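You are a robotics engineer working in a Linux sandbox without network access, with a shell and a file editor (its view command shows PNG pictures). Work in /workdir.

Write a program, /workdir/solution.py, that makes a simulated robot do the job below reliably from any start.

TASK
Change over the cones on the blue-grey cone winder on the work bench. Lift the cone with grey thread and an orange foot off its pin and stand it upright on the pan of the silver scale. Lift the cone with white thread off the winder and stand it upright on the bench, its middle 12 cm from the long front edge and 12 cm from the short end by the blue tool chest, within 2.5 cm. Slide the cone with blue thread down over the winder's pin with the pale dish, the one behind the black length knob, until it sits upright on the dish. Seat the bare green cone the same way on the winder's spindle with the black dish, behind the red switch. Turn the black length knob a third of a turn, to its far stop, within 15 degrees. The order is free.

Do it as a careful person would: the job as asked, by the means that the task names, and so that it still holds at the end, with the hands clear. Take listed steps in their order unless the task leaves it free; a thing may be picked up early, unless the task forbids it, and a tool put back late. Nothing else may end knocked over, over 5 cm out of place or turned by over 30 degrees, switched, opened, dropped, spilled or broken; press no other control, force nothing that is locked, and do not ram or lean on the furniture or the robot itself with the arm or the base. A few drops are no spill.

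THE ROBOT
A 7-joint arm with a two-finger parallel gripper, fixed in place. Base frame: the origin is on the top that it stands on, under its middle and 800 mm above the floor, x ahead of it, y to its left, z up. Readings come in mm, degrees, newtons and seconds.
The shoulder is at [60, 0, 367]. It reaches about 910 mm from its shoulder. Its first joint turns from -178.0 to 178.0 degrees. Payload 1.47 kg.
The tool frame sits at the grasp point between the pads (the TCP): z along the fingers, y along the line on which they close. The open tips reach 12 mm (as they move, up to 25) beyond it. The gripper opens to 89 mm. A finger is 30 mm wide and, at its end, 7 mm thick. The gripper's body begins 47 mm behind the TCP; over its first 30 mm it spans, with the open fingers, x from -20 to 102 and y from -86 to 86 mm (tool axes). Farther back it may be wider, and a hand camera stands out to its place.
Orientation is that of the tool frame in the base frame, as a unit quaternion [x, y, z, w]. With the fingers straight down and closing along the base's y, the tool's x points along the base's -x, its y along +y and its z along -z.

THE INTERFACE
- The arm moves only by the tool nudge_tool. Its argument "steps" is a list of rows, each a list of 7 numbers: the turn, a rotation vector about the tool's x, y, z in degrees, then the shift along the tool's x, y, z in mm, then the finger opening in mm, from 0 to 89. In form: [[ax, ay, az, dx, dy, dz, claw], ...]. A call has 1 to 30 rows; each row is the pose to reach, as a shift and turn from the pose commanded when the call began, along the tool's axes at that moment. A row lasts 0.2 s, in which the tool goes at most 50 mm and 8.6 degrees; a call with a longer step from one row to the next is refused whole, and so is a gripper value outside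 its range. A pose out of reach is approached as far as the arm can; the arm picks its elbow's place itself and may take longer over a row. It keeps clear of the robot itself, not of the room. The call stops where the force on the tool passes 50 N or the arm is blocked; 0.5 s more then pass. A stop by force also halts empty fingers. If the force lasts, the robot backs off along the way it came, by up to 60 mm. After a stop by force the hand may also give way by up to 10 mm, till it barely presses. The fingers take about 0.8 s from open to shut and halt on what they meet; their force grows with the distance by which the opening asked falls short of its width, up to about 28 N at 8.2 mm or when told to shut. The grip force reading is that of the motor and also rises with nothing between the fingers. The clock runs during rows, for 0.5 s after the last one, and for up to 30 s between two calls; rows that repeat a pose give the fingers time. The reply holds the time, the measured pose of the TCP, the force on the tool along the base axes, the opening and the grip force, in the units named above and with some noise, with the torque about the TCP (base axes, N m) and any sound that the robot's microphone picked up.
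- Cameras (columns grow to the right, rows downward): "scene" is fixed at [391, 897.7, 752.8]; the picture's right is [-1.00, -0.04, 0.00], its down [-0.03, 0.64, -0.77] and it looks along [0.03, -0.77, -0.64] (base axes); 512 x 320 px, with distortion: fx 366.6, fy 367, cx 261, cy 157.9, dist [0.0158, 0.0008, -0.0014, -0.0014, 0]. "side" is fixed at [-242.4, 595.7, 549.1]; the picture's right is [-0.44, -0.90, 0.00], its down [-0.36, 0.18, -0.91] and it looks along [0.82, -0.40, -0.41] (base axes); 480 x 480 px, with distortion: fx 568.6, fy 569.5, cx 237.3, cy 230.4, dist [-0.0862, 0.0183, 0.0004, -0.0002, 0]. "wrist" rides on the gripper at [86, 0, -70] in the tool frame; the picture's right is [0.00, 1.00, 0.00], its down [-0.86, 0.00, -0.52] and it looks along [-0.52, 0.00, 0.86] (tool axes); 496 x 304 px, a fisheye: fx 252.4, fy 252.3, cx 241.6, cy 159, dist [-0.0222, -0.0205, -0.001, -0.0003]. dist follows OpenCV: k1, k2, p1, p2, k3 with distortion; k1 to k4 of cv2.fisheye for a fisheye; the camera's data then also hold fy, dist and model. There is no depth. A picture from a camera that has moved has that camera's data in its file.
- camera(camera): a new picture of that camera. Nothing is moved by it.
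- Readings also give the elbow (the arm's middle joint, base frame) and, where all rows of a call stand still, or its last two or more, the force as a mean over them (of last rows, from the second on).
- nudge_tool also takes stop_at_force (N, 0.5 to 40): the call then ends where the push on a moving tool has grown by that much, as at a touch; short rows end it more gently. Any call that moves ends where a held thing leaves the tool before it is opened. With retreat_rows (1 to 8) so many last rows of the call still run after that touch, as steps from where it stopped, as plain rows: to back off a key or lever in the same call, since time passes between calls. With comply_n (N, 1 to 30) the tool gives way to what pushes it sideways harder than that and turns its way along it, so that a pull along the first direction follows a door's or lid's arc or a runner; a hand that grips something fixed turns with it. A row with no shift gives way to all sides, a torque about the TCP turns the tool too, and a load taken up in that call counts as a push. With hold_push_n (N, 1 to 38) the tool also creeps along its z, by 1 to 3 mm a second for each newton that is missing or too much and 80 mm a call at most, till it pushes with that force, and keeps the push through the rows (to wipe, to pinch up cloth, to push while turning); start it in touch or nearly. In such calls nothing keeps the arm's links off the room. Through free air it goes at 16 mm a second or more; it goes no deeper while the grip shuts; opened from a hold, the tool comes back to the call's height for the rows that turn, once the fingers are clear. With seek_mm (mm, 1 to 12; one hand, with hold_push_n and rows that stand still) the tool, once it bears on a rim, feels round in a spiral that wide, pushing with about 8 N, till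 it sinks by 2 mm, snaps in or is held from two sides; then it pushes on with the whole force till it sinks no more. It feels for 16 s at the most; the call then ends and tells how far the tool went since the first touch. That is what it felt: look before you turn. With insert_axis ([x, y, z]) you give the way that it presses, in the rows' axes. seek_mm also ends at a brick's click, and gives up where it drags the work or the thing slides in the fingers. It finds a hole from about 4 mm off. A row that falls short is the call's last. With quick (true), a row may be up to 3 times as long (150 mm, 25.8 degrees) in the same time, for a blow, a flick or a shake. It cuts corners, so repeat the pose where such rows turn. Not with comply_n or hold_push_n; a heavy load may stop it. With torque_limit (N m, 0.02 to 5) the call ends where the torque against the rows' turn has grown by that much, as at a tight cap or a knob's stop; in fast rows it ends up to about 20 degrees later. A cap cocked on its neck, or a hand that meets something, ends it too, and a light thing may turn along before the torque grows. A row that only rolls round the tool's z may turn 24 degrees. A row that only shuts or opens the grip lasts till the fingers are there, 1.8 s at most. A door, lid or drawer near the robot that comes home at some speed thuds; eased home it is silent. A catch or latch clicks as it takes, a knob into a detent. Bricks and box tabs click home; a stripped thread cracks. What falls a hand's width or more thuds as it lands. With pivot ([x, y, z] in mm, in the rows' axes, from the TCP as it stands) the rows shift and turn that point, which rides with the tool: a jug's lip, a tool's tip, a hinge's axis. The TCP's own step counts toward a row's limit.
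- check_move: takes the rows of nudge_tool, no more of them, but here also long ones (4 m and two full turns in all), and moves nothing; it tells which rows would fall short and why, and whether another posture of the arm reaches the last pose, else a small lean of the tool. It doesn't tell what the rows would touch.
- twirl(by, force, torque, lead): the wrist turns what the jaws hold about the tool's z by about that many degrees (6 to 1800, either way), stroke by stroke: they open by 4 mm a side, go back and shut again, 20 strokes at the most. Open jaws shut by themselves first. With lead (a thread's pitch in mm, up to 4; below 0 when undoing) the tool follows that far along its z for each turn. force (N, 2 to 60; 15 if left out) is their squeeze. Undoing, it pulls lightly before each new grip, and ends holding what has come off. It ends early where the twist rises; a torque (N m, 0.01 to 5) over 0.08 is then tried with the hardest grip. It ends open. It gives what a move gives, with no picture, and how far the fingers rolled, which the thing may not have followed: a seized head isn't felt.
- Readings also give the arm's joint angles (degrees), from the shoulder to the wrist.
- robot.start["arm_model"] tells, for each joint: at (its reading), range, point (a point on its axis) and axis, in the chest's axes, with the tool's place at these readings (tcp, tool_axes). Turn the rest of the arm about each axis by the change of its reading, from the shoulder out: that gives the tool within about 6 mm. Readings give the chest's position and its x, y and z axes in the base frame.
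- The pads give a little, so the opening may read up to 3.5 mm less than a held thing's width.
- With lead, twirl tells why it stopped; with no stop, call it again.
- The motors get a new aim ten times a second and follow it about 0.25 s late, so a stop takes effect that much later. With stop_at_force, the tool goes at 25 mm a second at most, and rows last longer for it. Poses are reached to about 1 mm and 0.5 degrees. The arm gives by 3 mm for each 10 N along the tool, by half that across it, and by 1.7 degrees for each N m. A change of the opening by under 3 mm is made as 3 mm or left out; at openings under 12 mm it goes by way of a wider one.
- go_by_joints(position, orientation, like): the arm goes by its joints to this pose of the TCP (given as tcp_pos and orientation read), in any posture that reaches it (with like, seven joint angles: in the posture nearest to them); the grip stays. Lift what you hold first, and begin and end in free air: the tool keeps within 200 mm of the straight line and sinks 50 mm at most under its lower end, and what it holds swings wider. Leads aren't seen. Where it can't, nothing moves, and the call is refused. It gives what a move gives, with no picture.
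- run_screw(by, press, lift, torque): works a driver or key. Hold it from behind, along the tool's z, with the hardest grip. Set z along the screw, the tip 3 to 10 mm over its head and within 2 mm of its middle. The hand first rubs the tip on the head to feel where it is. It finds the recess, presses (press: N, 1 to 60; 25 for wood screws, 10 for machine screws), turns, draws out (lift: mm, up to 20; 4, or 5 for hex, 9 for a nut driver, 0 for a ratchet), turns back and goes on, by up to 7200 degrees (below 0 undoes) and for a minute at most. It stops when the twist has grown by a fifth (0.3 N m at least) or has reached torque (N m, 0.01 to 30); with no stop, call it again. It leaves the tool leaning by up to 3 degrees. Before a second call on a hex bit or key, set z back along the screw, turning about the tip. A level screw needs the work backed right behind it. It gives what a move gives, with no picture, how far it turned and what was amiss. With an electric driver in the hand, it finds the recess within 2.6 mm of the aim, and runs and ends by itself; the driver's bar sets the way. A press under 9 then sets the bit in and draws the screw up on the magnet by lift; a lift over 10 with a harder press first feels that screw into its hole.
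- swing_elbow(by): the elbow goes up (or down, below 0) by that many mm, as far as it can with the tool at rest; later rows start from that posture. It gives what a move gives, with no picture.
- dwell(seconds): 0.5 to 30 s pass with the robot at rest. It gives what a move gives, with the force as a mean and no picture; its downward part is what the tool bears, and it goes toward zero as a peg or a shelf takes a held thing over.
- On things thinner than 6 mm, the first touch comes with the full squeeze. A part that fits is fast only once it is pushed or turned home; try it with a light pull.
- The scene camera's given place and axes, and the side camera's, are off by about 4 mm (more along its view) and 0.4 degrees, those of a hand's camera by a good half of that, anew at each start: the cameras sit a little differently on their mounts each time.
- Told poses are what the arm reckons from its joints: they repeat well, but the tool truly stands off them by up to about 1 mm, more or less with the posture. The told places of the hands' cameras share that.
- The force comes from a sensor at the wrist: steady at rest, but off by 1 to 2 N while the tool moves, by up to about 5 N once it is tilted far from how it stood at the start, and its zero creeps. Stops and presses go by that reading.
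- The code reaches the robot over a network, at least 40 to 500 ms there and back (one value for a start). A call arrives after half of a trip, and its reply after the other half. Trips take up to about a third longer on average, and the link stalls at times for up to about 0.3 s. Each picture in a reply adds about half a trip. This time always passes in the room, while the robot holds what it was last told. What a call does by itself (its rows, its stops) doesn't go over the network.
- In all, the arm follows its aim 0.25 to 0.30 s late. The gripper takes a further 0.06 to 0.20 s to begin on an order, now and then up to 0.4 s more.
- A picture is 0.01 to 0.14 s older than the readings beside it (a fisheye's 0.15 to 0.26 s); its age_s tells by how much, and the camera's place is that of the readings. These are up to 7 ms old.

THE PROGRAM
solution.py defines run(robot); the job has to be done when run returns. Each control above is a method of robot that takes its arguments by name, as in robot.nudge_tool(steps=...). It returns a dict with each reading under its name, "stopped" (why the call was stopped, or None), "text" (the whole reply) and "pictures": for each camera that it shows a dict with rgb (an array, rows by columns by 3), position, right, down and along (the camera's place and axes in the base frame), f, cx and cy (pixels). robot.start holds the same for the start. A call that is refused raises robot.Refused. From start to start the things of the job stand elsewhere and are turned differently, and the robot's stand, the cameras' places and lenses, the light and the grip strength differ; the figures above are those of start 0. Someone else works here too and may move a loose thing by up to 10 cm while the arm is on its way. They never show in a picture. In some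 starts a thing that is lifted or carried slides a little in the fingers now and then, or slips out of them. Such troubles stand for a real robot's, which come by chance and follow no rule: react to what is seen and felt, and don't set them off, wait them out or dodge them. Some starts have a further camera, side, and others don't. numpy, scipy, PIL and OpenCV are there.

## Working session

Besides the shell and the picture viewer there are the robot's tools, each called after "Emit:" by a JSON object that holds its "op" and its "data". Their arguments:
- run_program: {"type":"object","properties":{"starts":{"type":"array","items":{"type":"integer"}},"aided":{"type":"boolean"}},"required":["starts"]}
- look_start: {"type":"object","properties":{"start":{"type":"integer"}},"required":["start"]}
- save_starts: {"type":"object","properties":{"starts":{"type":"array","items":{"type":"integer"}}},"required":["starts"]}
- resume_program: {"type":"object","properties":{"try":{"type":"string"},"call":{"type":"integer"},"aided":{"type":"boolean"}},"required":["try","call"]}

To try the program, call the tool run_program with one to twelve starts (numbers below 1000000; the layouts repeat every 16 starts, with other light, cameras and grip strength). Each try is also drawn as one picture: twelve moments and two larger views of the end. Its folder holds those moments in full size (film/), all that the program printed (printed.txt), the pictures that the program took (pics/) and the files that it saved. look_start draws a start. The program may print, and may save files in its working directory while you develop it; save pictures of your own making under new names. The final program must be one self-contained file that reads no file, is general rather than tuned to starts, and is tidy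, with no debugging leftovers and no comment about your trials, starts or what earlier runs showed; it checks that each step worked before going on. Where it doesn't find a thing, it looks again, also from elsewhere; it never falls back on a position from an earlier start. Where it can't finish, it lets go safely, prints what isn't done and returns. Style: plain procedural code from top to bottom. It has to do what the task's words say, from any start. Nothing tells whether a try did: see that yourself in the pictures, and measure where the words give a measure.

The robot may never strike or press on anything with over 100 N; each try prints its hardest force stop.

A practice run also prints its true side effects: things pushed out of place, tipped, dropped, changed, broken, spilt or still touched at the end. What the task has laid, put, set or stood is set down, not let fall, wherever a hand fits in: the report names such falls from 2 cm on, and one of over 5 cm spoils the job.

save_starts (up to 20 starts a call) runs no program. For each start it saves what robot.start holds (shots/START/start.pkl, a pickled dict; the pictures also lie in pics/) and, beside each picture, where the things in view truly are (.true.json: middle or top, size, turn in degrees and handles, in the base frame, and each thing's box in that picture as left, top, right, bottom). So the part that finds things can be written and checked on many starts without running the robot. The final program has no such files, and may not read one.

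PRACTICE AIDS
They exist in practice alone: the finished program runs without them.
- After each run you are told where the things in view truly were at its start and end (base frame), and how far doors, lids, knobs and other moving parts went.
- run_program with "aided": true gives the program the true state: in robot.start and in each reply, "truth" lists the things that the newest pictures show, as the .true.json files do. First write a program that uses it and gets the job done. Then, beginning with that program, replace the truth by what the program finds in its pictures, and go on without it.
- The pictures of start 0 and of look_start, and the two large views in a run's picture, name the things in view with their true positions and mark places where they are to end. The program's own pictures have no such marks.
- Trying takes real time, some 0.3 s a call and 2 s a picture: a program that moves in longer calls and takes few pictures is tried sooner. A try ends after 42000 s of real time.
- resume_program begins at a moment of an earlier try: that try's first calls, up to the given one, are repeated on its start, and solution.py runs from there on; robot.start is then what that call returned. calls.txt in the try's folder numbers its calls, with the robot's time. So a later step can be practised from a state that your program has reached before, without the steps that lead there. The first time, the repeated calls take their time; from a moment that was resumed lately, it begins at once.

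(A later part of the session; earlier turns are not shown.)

Emit:
{"op": "run_program", "data": {"starts": [8000,8113,8226,8339,8452,8565,8678,8793,8907,9020,9134,9247]}}

```text
start 8000: the program ran to its end; ended at 257 s after 129 calls; force stops 0; side effects: none; picture: runs/019_start8000/film.png
truly, at the start (base frame, mm): wound bobbin cone middle [665.0, 64.0, 169.0], turned -135.0 degrees; bench scale pan top [331.0, 122.0, 18.0], turned -135.0 degrees; thread cone middle [785.0, 184.0, 163.0], turned -135.0 degrees; work bench top top [156.0, -14.0, 0.0], turned -135.0 degrees; thread cone middle [480.0, 385.0, 84.0], turned -57.0 degrees; winder supply pin top [785.0, 184.0, 79.0], turned -135.0 degrees; empty cone middle [298.0, 375.0, 84.0], turned 54.0 degrees; winder spindle seat top [665.0, 64.0, 85.0], turned -135.0 degrees; winder length dial middle [711.0, 279.0, 88.0], turned to 0.0 degrees (shut 0.0, open 120.0); gauge plunger middle [325.0, -113.0, 183.0], slid to 49.8 (shut 0.0, open 50.0); bench power switch middle [580.0, -311.0, 144.0], turned to 90.0 degrees (shut 0.0, open 90.0); winder plug middle [635.0, -211.0, 70.0], turned -135.0 degrees; printer lid middle [341.0, -440.0, 97.0], turned to -0.0 degrees (shut 0.0, open 105.0); rubber stamp middle [389.0, -332.0, 39.0], turned -45.0 degrees; print button middle [262.0, -407.0, 97.0], slid to -0.0 (shut 0.0, open 5.0)
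truly, at the end (base frame, mm): wound bobbin cone middle [331.0, 121.0, 102.0], turned -124.0 degrees; bench scale pan top [331.0, 122.0, 18.0], turned -135.0 degrees; thread cone middle [522.0, 508.0, 84.0], turned -124.0 degrees; work bench top top [156.0, -14.0, 0.0], turned -135.0 degrees; thread cone middle [785.0, 184.0, 163.0], turned -86.0 degrees; winder supply pin top [785.0, 184.0, 79.0], turned -135.0 degrees; empty cone middle [666.0, 64.0, 169.0], turned 2.0 degrees; winder spindle seat top [665.0, 64.0, 85.0], turned -135.0 degrees; winder length dial middle [711.0, 279.0, 88.0], turned to 120.0 degrees (shut 0.0, open 120.0); winder switch middle [562.0, 131.0, 88.0], turned to 0.0 degrees (shut 0.0, open 60.0); bench scale middle [318.0, 134.0, 9.0], turned -135.0 degrees
truly, parts that move: winder length dial turns from 0 (shut) to 120 (open) degrees: 0 at the start, 0 to 120 on the way, 120 at the end; gauge plunger slides from 0 (shut) to 50 (open) mm: 49.8 at the start, 49.8 to 49.8 on the way, 49.8 at the end; bench power switch turns from 0 (shut) to 90 (open) degrees: 90 at the start, 90 to 90 on the way, 90 at the end; printer lid turns from 0 (shut) to 105 (open) degrees: -0 at the start, -0 to -0 on the way, -0 at the end; print button slides from 0 (shut) to 5 (open) mm: -0 at the start, -0 to -0 on the way, -0 at the end; winder switch turns from 0 (shut) to 60 (open) degrees: 0 at the start, 0 to 0 on the way, 0 at the end; bench scale tare button slides from 0 (shut) to 2 (open) mm: -0 at the start, -0 to -0 on the way, -0 at the end; thickness gauge needle turns from -5 (shut) to 305 (open) degrees: 298.8 at the start, 298.8 to 298.8 on the way, 298.8 at the end
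The cones are changed over and the length knob is at its stop.

start 8113: the program ran to its end; ended at 241 s after 128 calls; force stops 0; side effects: none; picture: runs/019_start8113/film.png
truly, at the start (base frame, mm): wound bobbin cone middle [629.0, 99.0, 169.0], turned -135.0 degrees; bench scale pan top [296.0, 157.0, 18.0], turned -135.0 degrees; thread cone middle [750.0, 219.0, 163.0], turned -135.0 degrees; thread cone middle [457.0, 409.0, 84.0], turned 50.0 degrees; winder supply pin top [750.0, 219.0, 79.0], turned -135.0 degrees; empty cone middle [304.0, 375.0, 84.0], turned -135.0 degrees; winder spindle seat top [629.0, 99.0, 85.0], turned -135.0 degrees; winder length dial middle [675.0, 315.0, 88.0], turned to 0.0 degrees (shut 0.0, open 120.0); bench scale tare button middle [183.0, 192.0, 19.0], slid to -0.0 (shut 0.0, open 2.0)
truly, at the end (base frame, mm): wound bobbin cone middle [296.0, 156.0, 102.0], turned -112.0 degrees; bench scale pan top [296.0, 157.0, 18.0], turned -135.0 degrees; thread cone middle [487.0, 542.0, 84.0], turned -110.0 degrees; work bench top top [120.0, 21.0, 0.0], turned -135.0 degrees; thread cone middle [749.0, 218.0, 163.0], turned 22.0 degrees; winder supply pin top [750.0, 219.0, 79.0], turned -135.0 degrees; empty cone middle [630.0, 98.0, 169.0], turned 174.0 degrees; winder spindle seat top [629.0, 99.0, 85.0], turned -135.0 degrees; winder length dial middle [675.0, 315.0, 88.0], turned to 120.0 degrees (shut 0.0, open 120.0); winder switch middle [527.0, 166.0, 88.0], turned to 0.0 degrees (shut 0.0, open 60.0); bench scale middle [283.0, 170.0, 9.0], turned -135.0 degrees
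truly, parts that move: winder length dial turns from 0 (shut) to 120 (open) degrees: 0 at the start, 0 to 120 on the way, 120 at the end; bench scale tare button slides from 0 (shut) to 2 (open) mm: -0 at the start, -0 to -0 on the way, -0 at the end; winder switch turns from 0 (shut) to 60 (open) degrees: 0 at the start, 0 to 0 on the way, 0 at the end; gauge plunger slides from 0 (shut) to 50 (open) mm: 49.8 at the start, 49.8 to 49.8 on the way, 49.8 at the end; thickness gauge needle turns from -5 (shut) to 305 (open) degrees: 298.8 at the start, 298.8 to 298.8 on the way, 298.8 at the end; winder spindle turns from 0 (shut) to 360 (open) degrees: 0 at the start, -0.3 to 0.3 on the way, 0.3 at the end; bench power switch turns from 0 (shut) to 90 (open) degrees: 90 at the start, 90 to 90 on the way, 90 at the end
The cones are changed over and the length knob is at its stop.

start 8226: the program ran to its end; ended at 233 s after 153 calls; force stops 0; side effects: none; picture: runs/019_start8226/film.png
truly, at the start (base frame, mm): wound bobbin cone middle [629.0, 99.0, 169.0], turned -135.0 degrees; bench scale pan top [296.0, 157.0, 18.0], turned -135.0 degrees; thread cone middle [749.0, 219.0, 163.0], turned -135.0 degrees; work bench top top [120.0, 21.0, 0.0], turned -135.0 degrees; thread cone middle [435.0, 426.0, 84.0], turned -52.0 degrees; winder supply pin top [749.0, 219.0, 79.0], turned -135.0 degrees; empty cone middle [304.0, 375.0, 84.0], turned -135.0 degrees; winder spindle seat top [629.0, 99.0, 85.0], turned -135.0 degrees; winder length dial middle [675.0, 315.0, 88.0], turned to 0.0 degrees (shut 0.0, open 120.0); winder switch middle [527.0, 166.0, 88.0], turned to 0.0 degrees (shut 0.0, open 60.0); bench scale middle [283.0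, 170.0, 9.0], turned -135.0 degrees; winder spindle middle [629.0, 99.0, 98.0], turned to 0.0 degrees (shut 0.0, open 360.0); bench scale tare button middle [183.0, 192.0, 19.0], slid to -0.0 (shut 0.0, open 2.0)
truly, at the end (base frame, mm): wound bobbin cone middle [295.0, 155.0, 102.0], turned -112.0 degrees; bench scale pan top [296.0, 157.0, 18.0], turned -135.0 degrees; thread cone middle [489.0, 543.0, 84.0], turned -130.0 degrees; work bench top top [120.0, 21.0, 0.0], turned -135.0 degrees; thread cone middle [748.0, 218.0, 163.0], turned -83.0 degrees; winder supply pin top [749.0, 219.0, 79.0], turned -135.0 degrees; empty cone middle [629.0, 98.0, 169.0], turned 175.0 degrees; winder spindle seat top [629.0, 99.0, 85.0], turned -135.0 degrees; winder length dial middle [675.0, 315.0, 88.0], turned to 120.0 degrees (shut 0.0, open 120.0); winder switch middle [527.0, 166.0, 88.0], turned to 0.0 degrees (shut 0.0, open 60.0); bench scale middle [283.0, 170.0, 9.0], turned -135.0 degrees
truly, parts that move: winder length dial turns from 0 (shut) to 120 (open) degrees: 0 at the start, 0 to 120 on the way, 120 at the end; winder switch turns from 0 (shut) to 60 (open) degrees: 0 at the start, 0 to 0 on the way, 0 at the end; winder spindle turns from 0 (shut) to 360 (open) degrees: 0 at the start, -2 to 0 on the way, -2 at the end; bench scale tare button slides from 0 (shut) to 2 (open) mm: -0 at the start, -0 to -0 on the way, -0 at the end; gauge plunger slides from 0 (shut) to 50 (open) mm: 49.8 at the start, 49.8 to 49.8 on the way, 49.8 at the end; thickness gauge needle turns from -5 (shut) to 305 (open) degrees: 298.8 at the start, 298.8 to 298.8 on the way, 298.8 at the end; bench power switch turns from 0 (shut) to 90 (open) degrees: 90 at the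 start, 90 to 90 on the way, 90 at the end
The cones are changed over and the length knob is at its stop.

start 8339: the program ran to its end; ended at 223 s after 127 calls; force stops 0; side effects: none; picture: runs/019_start8339/film.png
truly, at the start (base frame, mm): wound bobbin cone middle [665.0, 64.0, 169.0], turned -135.0 degrees; bench scale pan top [331.0, 122.0, 18.0], turned -135.0 degrees; thread cone middle [785.0, 184.0, 163.0], turned -135.0 degrees; work bench top top [156.0, -14.0, 0.0], turned -135.0 degrees; thread cone middle [523.0, 348.0, 84.0], turned 134.0 degrees; winder supply pin top [785.0, 184.0, 79.0], turned -135.0 degrees; empty cone middle [382.0, 321.0, 84.0], turned -119.0 degrees; winder spindle seat top [665.0, 64.0, 85.0], turned -135.0 degrees; winder length dial middle [711.0, 279.0, 88.0], turned to 0.0 degrees (shut 0.0, open 120.0); bench scale tare button middle [218.0, 156.0, 19.0], slid to -0.0 (shut 0.0, open 2.0); bench scale middle [318.0, 134.0, 9.0], turned -135.0 degrees; winder switch middle [562.0, 131.0, 88.0], turned to 0.0 degrees (shut 0.0, open 60.0)
truly, at the end (base frame, mm): wound bobbin cone middle [330.0, 122.0, 102.0], turned -117.0 degrees; bench scale pan top [331.0, 122.0, 18.0], turned -135.0 degrees; thread cone middle [523.0, 508.0, 84.0], turned -105.0 degrees; work bench top top [156.0, -14.0, 0.0], turned -135.0 degrees; thread cone middle [785.0, 182.0, 163.0], turned 115.0 degrees; winder supply pin top [785.0, 184.0, 79.0], turned -135.0 degrees; empty cone middle [665.0, 64.0, 169.0], turned -157.0 degrees; winder spindle seat top [665.0, 64.0, 85.0], turned -135.0 degrees; winder length dial middle [711.0, 279.0, 88.0], turned to 120.0 degrees (shut 0.0, open 120.0);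 winder switch middle [562.0, 131.0, 88.0], turned to 0.0 degrees (shut 0.0, open 60.0); bench scale middle [318.0, 134.0, 9.0], turned -135.0 degrees
truly, parts that move: winder length dial turns from 0 (shut) to 120 (open) degrees: 0 at the start, 0 to 120 on the way, 120 at the end; bench scale tare button slides from 0 (shut) to 2 (open) mm: -0 at the start, -0 to -0 on the way, -0 at the end; winder switch turns from 0 (shut) to 60 (open) degrees: 0 at the start, 0 to 0 on the way, 0 at the end; gauge plunger slides from 0 (shut) to 50 (open) mm: 49.8 at the start, 49.8 to 49.8 on the way, 49.8 at the end; thickness gauge needle turns from -5 (shut) to 305 (open) degrees: 298.8 at the start, 298.8 to 298.8 on the way, 298.8 at the end; winder spindle turns from 0 (shut) to 360 (open) degrees: 0 at the start, 0 to 0.4 on the way, 0.3 at the end; bench power switch turns from 0 (shut) to 90 (open) degrees: 90 at the start, 90 to 90 on the way, 90 at the end
The cones are changed over and the length knob is at its stop.

start 8452: the program ran to its end; ended at 213 s after 124 calls; force stops 0; side effects: none; picture: runs/019_start8452/film.png
truly, at the start (base frame, mm): wound bobbin cone middle [665.0, 134.0, 169.0], turned -135.0 degrees; bench scale pan top [331.0, 192.0, 18.0], turned -135.0 degrees; thread cone middle [731.0, 228.0, 162.0], turned 136.0 degrees; work bench top top [156.0, 57.0, 0.0], turned -135.0 degrees; thread cone middle [502.0, 417.0, 84.0], turned -135.0 degrees; winder supply pin top [785.0, 255.0, 79.0], turned -135.0 degrees; empty cone middle [339.0, 410.0, 84.0], turned -135.0 degrees; winder spindle seat top [665.0, 134.0, 85.0], turned -135.0 degrees; winder length dial middle [711.0, 350.0, 88.0], turned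 to 0.0 degrees (shut 0.0, open 120.0); bench scale tare button middle [218.0, 227.0, 19.0], slid to -0.0 (shut 0.0, open 2.0); bench scale middle [318.0, 205.0, 9.0], turned -135.0 degrees
truly, at the end (base frame, mm): wound bobbin cone middle [331.0, 191.0, 102.0], turned -115.0 degrees; bench scale pan top [331.0, 192.0, 18.0], turned -135.0 degrees; thread cone middle [520.0, 576.0, 84.0], turned 170.0 degrees; work bench top top [156.0, 57.0, 0.0], turned -135.0 degrees; thread cone middle [784.0, 252.0, 163.0], turned -167.0 degrees; winder supply pin top [785.0, 255.0, 79.0], turned -135.0 degrees; empty cone middle [665.0, 134.0, 169.0], turned 177.0 degrees; winder spindle seat top [665.0, 134.0, 85.0], turned -135.0 degrees; winder length dial middle [711.0, 350.0, 88.0], turned to 120.0 degrees (shut 0.0, open 120.0); winder switch middle [562.0, 202.0, 88.0], turned to 0.0 degrees (shut 0.0, open 60.0); bench scale middle [318.0, 205.0, 9.0], turned -135.0 degrees
truly, parts that move: winder length dial turns from 0 (shut) to 120 (open) degrees: 0 at the start, 0 to 120 on the way, 120 at the end; bench scale tare button slides from 0 (shut) to 2 (open) mm: -0 at the start, -0 to -0 on the way, -0 at the end; winder switch turns from 0 (shut) to 60 (open) degrees: 0 at the start, 0 to 0 on the way, 0 at the end; gauge plunger slides from 0 (shut) to 50 (open) mm: 49.8 at the start, 49.8 to 49.8 on the way, 49.8 at the end; thickness gauge needle turns from -5 (shut) to 305 (open) degrees: 298.8 at the start, 298.8 to 298.8 on the way, 298.8 at the end; winder spindle turns from 0 (shut) to 360 (open) degrees: 0 at the start, -2.6 to 0 on the way, -1.9 at the end; bench power switch turns from 0 (shut) to 90 (open) degrees: 90 at the start, 90 to 90 on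 the way, 90 at the end
The cones are changed over and the length knob is at its stop.

start 8565: the program ran to its end; ended at 254 s after 127 calls; force stops 0; side effects: none; picture: runs/019_start8565/film.png
truly, at the start (base frame, mm): wound bobbin cone middle [665.0, 64.0, 169.0], turned -135.0 degrees; bench scale pan top [331.0, 122.0, 18.0], turned -135.0 degrees; thread cone middle [785.0, 184.0, 163.0], turned -135.0 degrees; work bench top top [156.0, -14.0, 0.0], turned -135.0 degrees; thread cone middle [502.0, 347.0, 84.0], turned -135.0 degrees; winder supply pin top [785.0, 184.0, 79.0], turned -135.0 degrees; empty cone middle [363.0, 317.0, 84.0], turned 44.0 degrees; winder spindle seat top [665.0, 64.0, 85.0], turned -135.0 degrees; winder length dial middle [711.0, 279.0, 88.0], turned to 0.0 degrees (shut 0.0, open 120.0)
truly, at the end (base frame, mm): wound bobbin cone middle [329.0, 123.0, 102.0], turned -118.0 degrees; bench scale pan top [331.0, 122.0, 18.0], turned -135.0 degrees; thread cone middle [522.0, 509.0, 84.0], turned -105.0 degrees; work bench top top [156.0, -14.0, 0.0], turned -135.0 degrees; thread cone middle [784.0, 186.0, 163.0], turned -155.0 degrees; winder supply pin top [785.0, 184.0, 79.0], turned -135.0 degrees; empty cone middle [665.0, 64.0, 169.0], turned 4.0 degrees; winder spindle seat top [665.0, 64.0, 85.0], turned -135.0 degrees; winder length dial middle [711.0, 279.0, 88.0], turned to 120.0 degrees (shut 0.0, open 120.0); winder switch middle [562.0, 131.0, 88.0], turned to 0.0 degrees (shut 0.0, open 60.0); bench scale middle [318.0, 134.0, 9.0], turned -135.0 degrees
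truly, parts that move: winder length dial turns from 0 (shut) to 120 (open) degrees: 0 at the start, 0 to 120 on the way, 120 at the end; winder switch turns from 0 (shut) to 60 (open) degrees: 0 at the start, 0 to 0 on the way, 0 at the end; bench scale tare button slides from 0 (shut) to 2 (open) mm: -0 at the start, -0 to -0 on the way, -0 at the end; gauge plunger slides from 0 (shut) to 50 (open) mm: 49.8 at the start, 49.8 to 49.8 on the way, 49.8 at the end; thickness gauge needle turns from -5 (shut) to 305 (open) degrees: 298.8 at the start, 298.8 to 298.8 on the way, 298.8 at the end; winder spindle turns from 0 (shut) to 360 (open) degrees: 0 at the start, -0.7 to 0.1 on the way, -0.6 at the end; bench power switch turns from 0 (shut) to 90 (open) degrees: 90 at the start, 90 to 90 on the way, 90 at the end
The cones are changed over and the length knob is at its stop.

start 8678: the program ran to its end; ended at 232 s after 128 calls; force stops 0; side effects: none; picture: runs/019_start8678/film.png
truly, at the start (base frame, mm): wound bobbin cone middle [665.0, 64.0, 169.0], turned -135.0 degrees; bench scale pan top [331.0, 122.0, 18.0], turned -135.0 degrees; thread cone middle [791.0, 184.0, 163.0], turned -40.0 degrees; work bench top top [156.0, -14.0, 0.0], turned -135.0 degrees; thread cone middle [449.0, 407.0, 84.0], turned -164.0 degrees; winder supply pin top [785.0, 184.0, 79.0], turned -135.0 degrees; empty cone middle [339.0, 339.0, 84.0], turned -135.0 degrees; winder spindle seat top [665.0, 64.0, 85.0], turned -135.0 degrees; winder length dial middle [711.0, 279.0, 88.0], turned to 0.0 degrees (shut 0.0, open 120.0); gauge plunger middle [325.0, -113.0, 183.0], slid to 49.8 (shut 0.0, open 50.0); winder switch middle [562.0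, 131.0, 88.0], turned to 0.0 degrees (shut 0.0, open 60.0); thickness gauge needle middle [299.0, -91.0, 135.0], turned to 298.8 degrees (shut -5.0, open 305.0); bench scale middle [318.0, 134.0, 9.0], turned -135.0 degrees; winder spindle middle [665.0, 64.0, 98.0], turned to 0.0 degrees (shut 0.0, open 360.0); bench scale tare button middle [218.0, 156.0, 19.0], slid to -0.0 (shut 0.0, open 2.0)
truly, at the end (base frame, mm): wound bobbin cone middle [329.0, 119.0, 102.0], turned -120.0 degrees; bench scale pan top [331.0, 122.0, 18.0], turned -135.0 degrees; thread cone middle [521.0, 506.0, 84.0], turned -53.0 degrees; work bench top top [156.0, -14.0, 0.0], turned -135.0 degrees; thread cone middle [783.0, 182.0, 163.0], turned 169.0 degrees; winder supply pin top [785.0, 184.0, 79.0], turned -135.0 degrees; empty cone middle [664.0, 63.0, 169.0], turned 180.0 degrees; winder spindle seat top [665.0, 64.0, 85.0], turned -135.0 degrees; winder length dial middle [711.0, 279.0, 88.0], turned to 120.0 degrees (shut 0.0, open 120.0); winder switch middle [562.0, 131.0, 88.0], turned to 0.0 degrees (shut 0.0, open 60.0); bench scale middle [318.0, 134.0, 9.0], turned -135.0 degrees
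truly, parts that move: winder length dial turns from 0 (shut) to 120 (open) degrees: 0 at the start, 0 to 120 on the way, 120 at the end; gauge plunger slides from 0 (shut) to 50 (open) mm: 49.8 at the start, 49.8 to 49.8 on the way, 49.8 at the end; winder switch turns from 0 (shut) to 60 (open) degrees: 0 at the start, 0 to 0 on the way, 0 at the end; thickness gauge needle turns from -5 (shut) to 305 (open) degrees: 298.8 at the start, 298.8 to 298.8 on the way, 298.8 at the end; winder spindle turns from 0 (shut) to 360 (open) degrees: 0 at the start, -0.1 to 0.1 on the way, 0.1 at the end; bench scale tare button slides from 0 (shut) to 2 (open) mm: -0 at the start, -0 to -0 on the way, -0 at the end; bench power switch turns from 0 (shut) to 90 (open) degrees: 90 at the start, 90 to 90 on the way, 90 at the end
The cones are changed over and the length knob is at its stop.

start 8793: the program ran to its end; ended at 505 s after 242 calls; force stops 0; side effects: none; picture: runs/019_start8793/film.png
truly, at the start (base frame, mm): wound bobbin cone middle [594.0, 64.0, 169.0], turned -135.0 degrees; bench scale pan top [260.0, 122.0, 18.0], turned -135.0 degrees; thread cone middle [714.0, 184.0, 163.0], turned -135.0 degrees; work bench top top [85.0, -14.0, 0.0], turned -135.0 degrees; thread cone middle [384.0, 385.0, 84.0], turned 48.0 degrees; winder supply pin top [714.0, 184.0, 79.0], turned -135.0 degrees; empty cone middle [269.0, 339.0, 84.0], turned -135.0 degrees; winder spindle seat top [594.0, 64.0, 85.0], turned -135.0 degrees; winder length dial middle [640.0, 279.0, 88.0], turned to 0.0 degrees (shut 0.0, open 120.0); winder switch middle [491.0, 131.0, 88.0], turned to 0.0 degrees (shut 0.0, open 60.0); winder spindle middle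 [594.0, 64.0, 98.0], turned to 0.0 degrees (shut 0.0, open 360.0); bench scale middle [247.0, 134.0, 9.0], turned -135.0 degrees; gauge plunger middle [255.0, -113.0, 183.0], slid to 49.8 (shut 0.0, open 50.0); thickness gauge needle middle [228.0, -91.0, 135.0], turned to 298.8 degrees (shut -5.0, open 305.0)
truly, at the end (base frame, mm): wound bobbin cone middle [260.0, 121.0, 102.0], turned -119.0 degrees; bench scale pan top [260.0, 122.0, 18.0], turned -135.0 degrees; thread cone middle [451.0, 508.0, 84.0], turned -138.0 degrees; work bench top top [85.0, -14.0, 0.0], turned -135.0 degrees; thread cone middle [715.0, 184.0, 163.0], turned -152.0 degrees; winder supply pin top [714.0, 184.0, 79.0], turned -135.0 degrees; empty cone middle [595.0, 63.0, 169.0], turned 173.0 degrees; winder spindle seat top [594.0, 64.0, 85.0], turned -135.0 degrees; winder length dial middle [640.0, 279.0, 88.0], turned to 120.0 degrees (shut 0.0, open 120.0); winder switch middle [491.0, 131.0, 88.0], turned to 0.0 degrees (shut 0.0, open 60.0); bench scale middle [247.0, 134.0, 9.0], turned -135.0 degrees
truly, parts that move: winder length dial turns from 0 (shut) to 120 (open) degrees: 0 at the start, 0 to 120 on the way, 120 at the end; winder switch turns from 0 (shut) to 60 (open) degrees: 0 at the start, 0 to 0 on the way, 0 at the end; winder spindle turns from 0 (shut) to 360 (open) degrees: 0 at the start, -0.8 to 0 on the way, -0.8 at the end; gauge plunger slides from 0 (shut) to 50 (open) mm: 49.8 at the start, 49.8 to 49.8 on the way, 49.8 at the end; thickness gauge needle turns from -5 (shut) to 305 (open) degrees: 298.8 at the start, 298.8 to 298.8 on the way, 298.8 at the end; bench scale tare button slides from 0 (shut) to 2 (open) mm: -0 at the start, -0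 to -0 on the way, -0 at the end; bench power switch turns from 0 (shut) to 90 (open) degrees: 90 at the start, 90 to 90 on the way, 90 at the end
Trouble: the grey cone slipped out of the fingers.
Trouble: the blue cone slipped out of the fingers.
Trouble: the blue cone slipped out of the fingers.
The cones are changed over and the length knob is at its stop.

start 8907: the program ran to its end; ended at 305 s after 173 calls; force stops 0; side effects: none; picture: runs/019_start8907/film.png
truly, at the start (base frame, mm): wound bobbin cone middle [665.0, 134.0, 169.0], turned -135.0 degrees; bench scale pan top [331.0, 192.0, 18.0], turned -135.0 degrees; thread cone middle [785.0, 255.0, 163.0], turned -135.0 degrees; work bench top top [156.0, 57.0, 0.0], turned -135.0 degrees; thread cone middle [490.0, 436.0, 84.0], turned -101.0 degrees; winder supply pin top [785.0, 255.0, 79.0], turned -135.0 degrees; empty cone middle [317.0, 426.0, 84.0], turned 137.0 degrees; winder spindle seat top [665.0, 134.0, 85.0], turned -135.0 degrees; winder length dial middle [711.0, 350.0, 88.0], turned to 0.0 degrees (shut 0.0, open 120.0); winder switch middle [562.0, 202.0, 88.0], turned to 0.0 degrees (shut 0.0, open 60.0); gauge plunger middle [325.0, -42.0, 183.0], slid to 49.8 (shut 0.0, open 50.0); bench scale middle [318.0, 205.0, 9.0], turned -135.0 degrees; thickness gauge needle middle [299.0, -21.0, 135.0], turned to 298.8 degrees (shut -5.0, open 305.0); bench scale tare button middle [218.0, 227.0, 19.0], slid to -0.0 (shut 0.0, open 2.0); winder spindle middle [665.0, 134.0, 98.0], turned to 0.0 degrees (shut 0.0, open 360.0)
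truly, at the end (base frame, mm): wound bobbin cone middle [333.0, 192.0, 102.0], turned -147.0 degrees; bench scale pan top [331.0, 192.0, 18.0], turned -135.0 degrees; thread cone middle [519.0, 579.0, 84.0], turned -99.0 degrees; work bench top top [156.0, 57.0, 0.0], turned -135.0 degrees; thread cone middle [785.0, 254.0, 163.0], turned -131.0 degrees; winder supply pin top [785.0, 255.0, 79.0], turned -135.0 degrees; empty cone middle [666.0, 134.0, 169.0], turned 87.0 degrees; winder spindle seat top [665.0, 134.0, 85.0], turned -135.0 degrees; winder length dial middle [711.0, 350.0, 88.0], turned to 120.0 degrees (shut 0.0, open 120.0); winder switch middle [562.0, 202.0, 88.0], turned to 0.0 degrees (shut 0.0, open 60.0); bench scale middle [318.0, 205.0, 9.0], turned -135.0 degrees
truly, parts that move: winder length dial turns from 0 (shut) to 120 (open) degrees: 0 at the start, 0 to 120 on the way, 120 at the end; winder switch turns from 0 (shut) to 60 (open) degrees: 0 at the start, 0 to 0 on the way, 0 at the end; gauge plunger slides from 0 (shut) to 50 (open) mm: 49.8 at the start, 49.8 to 49.8 on the way, 49.8 at the end; thickness gauge needle turns from -5 (shut) to 305 (open) degrees: 298.8 at the start, 298.8 to 298.8 on the way, 298.8 at the end; bench scale tare button slides from 0 (shut) to 2 (open) mm: -0 at the start, -0 to -0 on the way, -0 at the end; winder spindle turns from 0 (shut) to 360 (open) degrees: 0 at the start, -0.7 to 0.3 on the way, -0 at the end; bench power switch turns from 0 (shut) to 90 (open) degrees: 90 at the start, 90 to 90 on the way, 90 at the end
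Trouble: the grey cone slipped out of the fingers.
Trouble: the blue cone has slid in the fingers.
The cones are changed over and the length knob is at its stop.

start 9020: the program ran to its end; ended at 211 s after 127 calls; force stops 0; side effects: none; picture: runs/019_start9020/film.png
truly, at the start (base frame, mm): wound bobbin cone middle [594.0, 64.0, 169.0], turned -135.0 degrees; bench scale pan top [260.0, 122.0, 18.0], turned -135.0 degrees; thread cone middle [714.0, 184.0, 163.0], turned -135.0 degrees; thread cone middle [458.0, 334.0, 84.0], turned -130.0 degrees; winder supply pin top [714.0, 184.0, 79.0], turned -135.0 degrees; empty cone middle [286.0, 319.0, 84.0], turned 141.0 degrees; winder spindle seat top [594.0, 64.0, 85.0], turned -135.0 degrees; winder length dial middle [640.0, 279.0, 88.0], turned to 0.0 degrees (shut 0.0, open 120.0); winder switch middle [491.0, 131.0, 88.0], turned to 0.0 degrees (shut 0.0, open 60.0)
truly, at the end (base frame, mm): wound bobbin cone middle [262.0, 122.0, 102.0], turned -111.0 degrees; bench scale pan top [260.0, 122.0, 18.0], turned -135.0 degrees; thread cone middle [452.0, 509.0, 84.0], turned -100.0 degrees; thread cone middle [716.0, 185.0, 163.0], turned -148.0 degrees; winder supply pin top [714.0, 184.0, 79.0], turned -135.0 degrees; empty cone middle [594.0, 65.0, 169.0], turned 91.0 degrees; winder spindle seat top [594.0, 64.0, 85.0], turned -135.0 degrees; winder length dial middle [640.0, 279.0, 88.0], turned to 120.0 degrees (shut 0.0, open 120.0); winder switch middle [491.0, 131.0, 88.0], turned to 0.0 degrees (shut 0.0, open 60.0); bench scale middle [247.0, 134.0, 9.0], turned -135.0 degrees
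truly, parts that move: winder length dial turns from 0 (shut) to 120 (open) degrees: 0 at the start, 0 to 120 on the way, 120 at the end; winder switch turns from 0 (shut) to 60 (open) degrees: 0 at the start, 0 to 0 on the way, 0 at the end; bench scale tare button slides from 0 (shut) to 2 (open) mm: -0 at the start, -0 to -0 on the way, -0 at the end; gauge plunger slides from 0 (shut) to 50 (open) mm: 49.8 at the start, 49.8 to 49.8 on the way, 49.8 at the end; thickness gauge needle turns from -5 (shut) to 305 (open) degrees: 298.8 at the start, 298.8 to 298.8 on the way, 298.8 at the end; winder spindle turns from 0 (shut) to 360 (open) degrees: 0 at the start, -0.2 to 0 on the way, -0.2 at the end; bench power switch turns from 0 (shut) to 90 (open) degrees: 90 at the start, 90 to 90 on the way, 90 at the end
The cones are changed over and the length knob is at its stop.

start 9134: the program ran to its end; ended at 227 s after 123 calls; force stops 0; side effects: none; picture: runs/019_start9134/film.png
truly, at the start (base frame, mm): wound bobbin cone middle [629.0, 99.0, 169.0], turned -135.0 degrees; bench scale pan top [296.0, 157.0, 18.0], turned -135.0 degrees; thread cone middle [728.0, 168.0, 162.0], turned 151.0 degrees; work bench top top [120.0, 21.0, 0.0], turned -135.0 degrees; thread cone middle [467.0, 382.0, 84.0], turned -135.0 degrees; winder supply pin top [749.0, 219.0, 79.0], turned -135.0 degrees; empty cone middle [310.0, 405.0, 84.0], turned -173.0 degrees; winder spindle seat top [629.0, 99.0, 85.0], turned -135.0 degrees; winder length dial middle [675.0, 315.0, 88.0], turned to 0.0 degrees (shut 0.0, open 120.0)
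truly, at the end (base frame, mm): wound bobbin cone middle [295.0, 158.0, 102.0], turned -112.0 degrees; bench scale pan top [296.0, 157.0, 18.0], turned -135.0 degrees; thread cone middle [485.0, 544.0, 84.0], turned -151.0 degrees; work bench top top [120.0, 21.0, 0.0], turned -135.0 degrees; thread cone middle [750.0, 220.0, 163.0], turned -160.0 degrees; winder supply pin top [749.0, 219.0, 79.0], turned -135.0 degrees; empty cone middle [630.0, 100.0, 169.0], turned 138.0 degrees; winder spindle seat top [629.0, 99.0, 85.0], turned -135.0 degrees; winder length dial middle [675.0, 315.0, 88.0], turned to 120.0 degrees (shut 0.0, open 120.0); winder switch middle [527.0, 166.0, 88.0], turned to 0.0 degrees (shut 0.0, open 60.0); bench scale middle [283.0, 170.0, 9.0], turned -135.0 degrees
truly, parts that move: winder length dial turns from 0 (shut) to 120 (open) degrees: 0 at the start, 0 to 120 on the way, 120 at the end; winder switch turns from 0 (shut) to 60 (open) degrees: 0 at the start, 0 to 0 on the way, 0 at the end; bench scale tare button slides from 0 (shut) to 2 (open) mm: -0 at the start, -0 to -0 on the way, -0 at the end; gauge plunger slides from 0 (shut) to 50 (open) mm: 49.8 at the start, 49.8 to 49.8 on the way, 49.8 at the end; thickness gauge needle turns from -5 (shut) to 305 (open) degrees: 298.8 at the start, 298.8 to 298.8 on the way, 298.8 at the end; winder spindle turns from 0 (shut) to 360 (open) degrees: 0 at the start, 0 to 0.7 on the way, 0.6 at the end; bench power switch turns from 0 (shut) to 90 (open) degrees: 90 at the start, 90 to 90 on the way, 90 at the end
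The cones are changed over and the length knob is at its stop.

start 9247: the program ran to its end; ended at 259 s after 141 calls; force stops 0; side effects: none; picture: runs/019_start9247/film.png
truly, at the start (base frame, mm): wound bobbin cone middle [665.0, 134.0, 169.0], turned -135.0 degrees; bench scale pan top [331.0, 192.0, 18.0], turned -135.0 degrees; thread cone middle [740.0, 216.0, 162.0], turned 139.0 degrees; work bench top top [156.0, 57.0, 0.0], turned -135.0 degrees; thread cone middle [502.0, 395.0, 84.0], turned -83.0 degrees; winder supply pin top [785.0, 255.0, 79.0], turned -135.0 degrees; empty cone middle [339.0, 410.0, 84.0], turned -135.0 degrees; winder spindle seat top [665.0, 134.0, 85.0], turned -135.0 degrees; winder length dial middle [711.0, 350.0, 88.0], turned to 0.0 degrees (shut 0.0, open 120.0); bench scale tare button middle [218.0, 227.0, 19.0], slid to -0.0 (shut 0.0, open 2.0)
truly, at the end (base frame, mm): wound bobbin cone middle [331.0, 194.0, 102.0], turned -116.0 degrees; bench scale pan top [331.0, 192.0, 18.0], turned -135.0 degrees; thread cone middle [523.0, 579.0, 84.0], turned 172.0 degrees; work bench top top [156.0, 57.0, 0.0], turned -135.0 degrees; thread cone middle [786.0, 255.0, 163.0], turned -103.0 degrees; winder supply pin top [785.0, 255.0, 79.0], turned -135.0 degrees; empty cone middle [666.0, 134.0, 169.0], turned 178.0 degrees; winder spindle seat top [665.0, 134.0, 85.0], turned -135.0 degrees; winder length dial middle [711.0, 350.0, 88.0], turned to 120.0 degrees (shut 0.0, open 120.0); winder switch middle [562.0, 202.0, 88.0], turned to 0.0 degrees (shut 0.0, open 60.0); bench scale middle [318.0, 205.0, 9.0], turned -135.0 degrees
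truly, parts that move: winder length dial turns from 0 (shut) to 120 (open) degrees: 0 at the start, 0 to 120 on the way, 120 at the end; bench scale tare button slides from 0 (shut) to 2 (open) mm: -0 at the start, -0 to -0 on the way, -0 at the end; winder switch turns from 0 (shut) to 60 (open) degrees: 0 at the start, 0 to 0 on the way, 0 at the end; gauge plunger slides from 0 (shut) to 50 (open) mm: 49.8 at the start, 49.8 to 49.8 on the way, 49.8 at the end; thickness gauge needle turns from -5 (shut) to 305 (open) degrees: 298.8 at the start, 298.8 to 298.8 on the way, 298.8 at the end; winder spindle turns from 0 (shut) to 360 (open) degrees: 0 at the start, -0.4 to 1.2 on the way, 0.2 at the end; bench power switch turns from 0 (shut) to 90 (open) degrees: 90 at the start, 90 to 90 on the way, 90 at the end
Trouble: the grey cone slipped out of the fingers.
The cones are changed over and the length knob is at its stop.
```

View /workdir/runs/019_start8793/film.png

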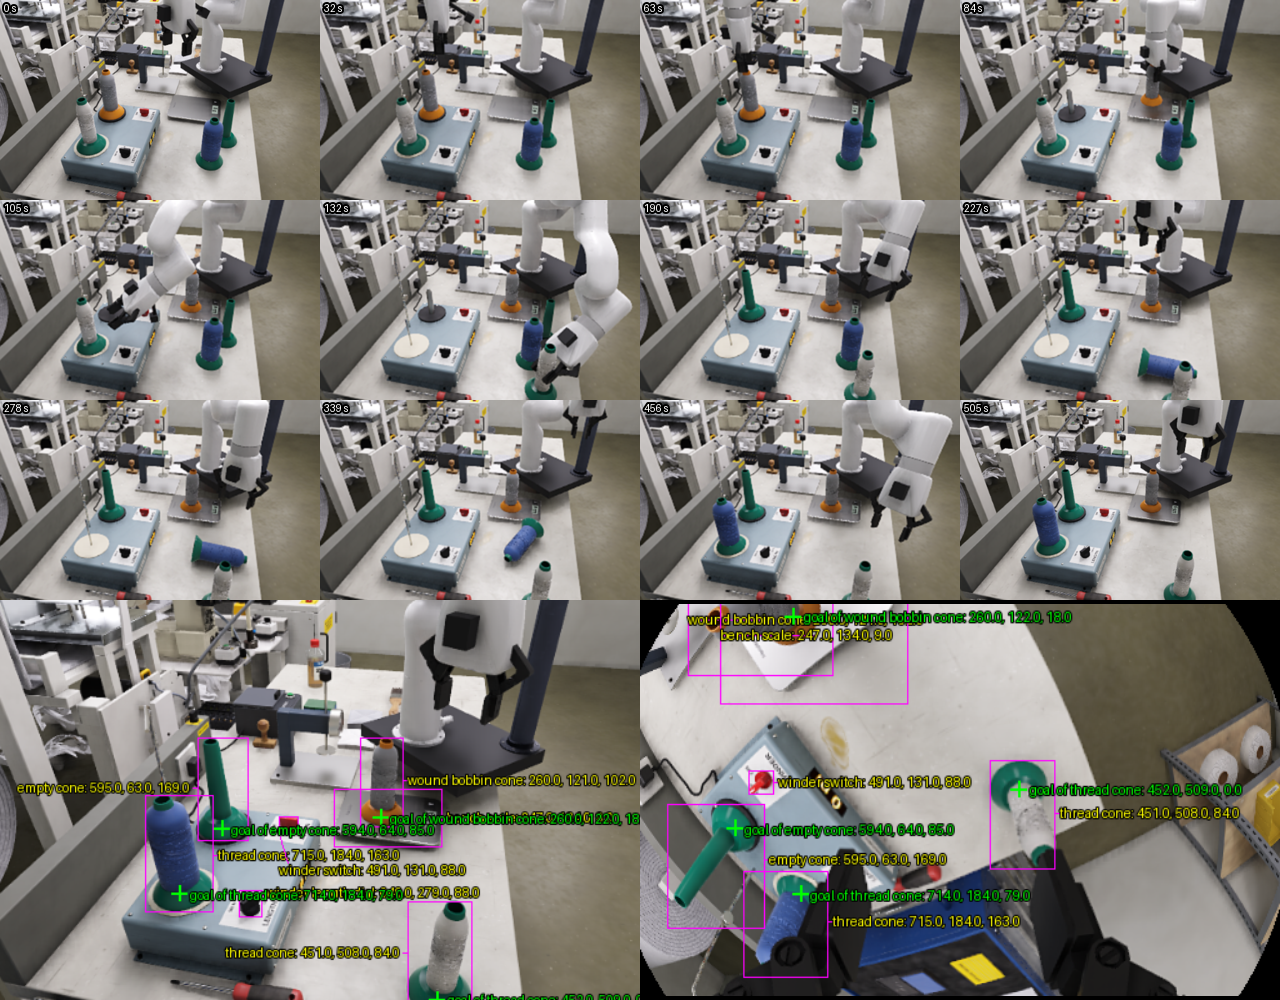

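```bash
cd /workdir && cmp solution.py runs/019_start8793/solution.py && echo same; grep -h Trouble runs/019_start*/printed.txt | sort | uniq -c; grep -l Trouble runs/019_start*/printed.txt
```

```text
same
      1 Trouble: the blue cone has slid in the fingers.
      2 Trouble: the blue cone slipped out of the fingers.
      3 Trouble: the grey cone slipped out of the fingers.
runs/019_start8793/printed.txt
runs/019_start8907/printed.txt
runs/019_start9247/printed.txt
```

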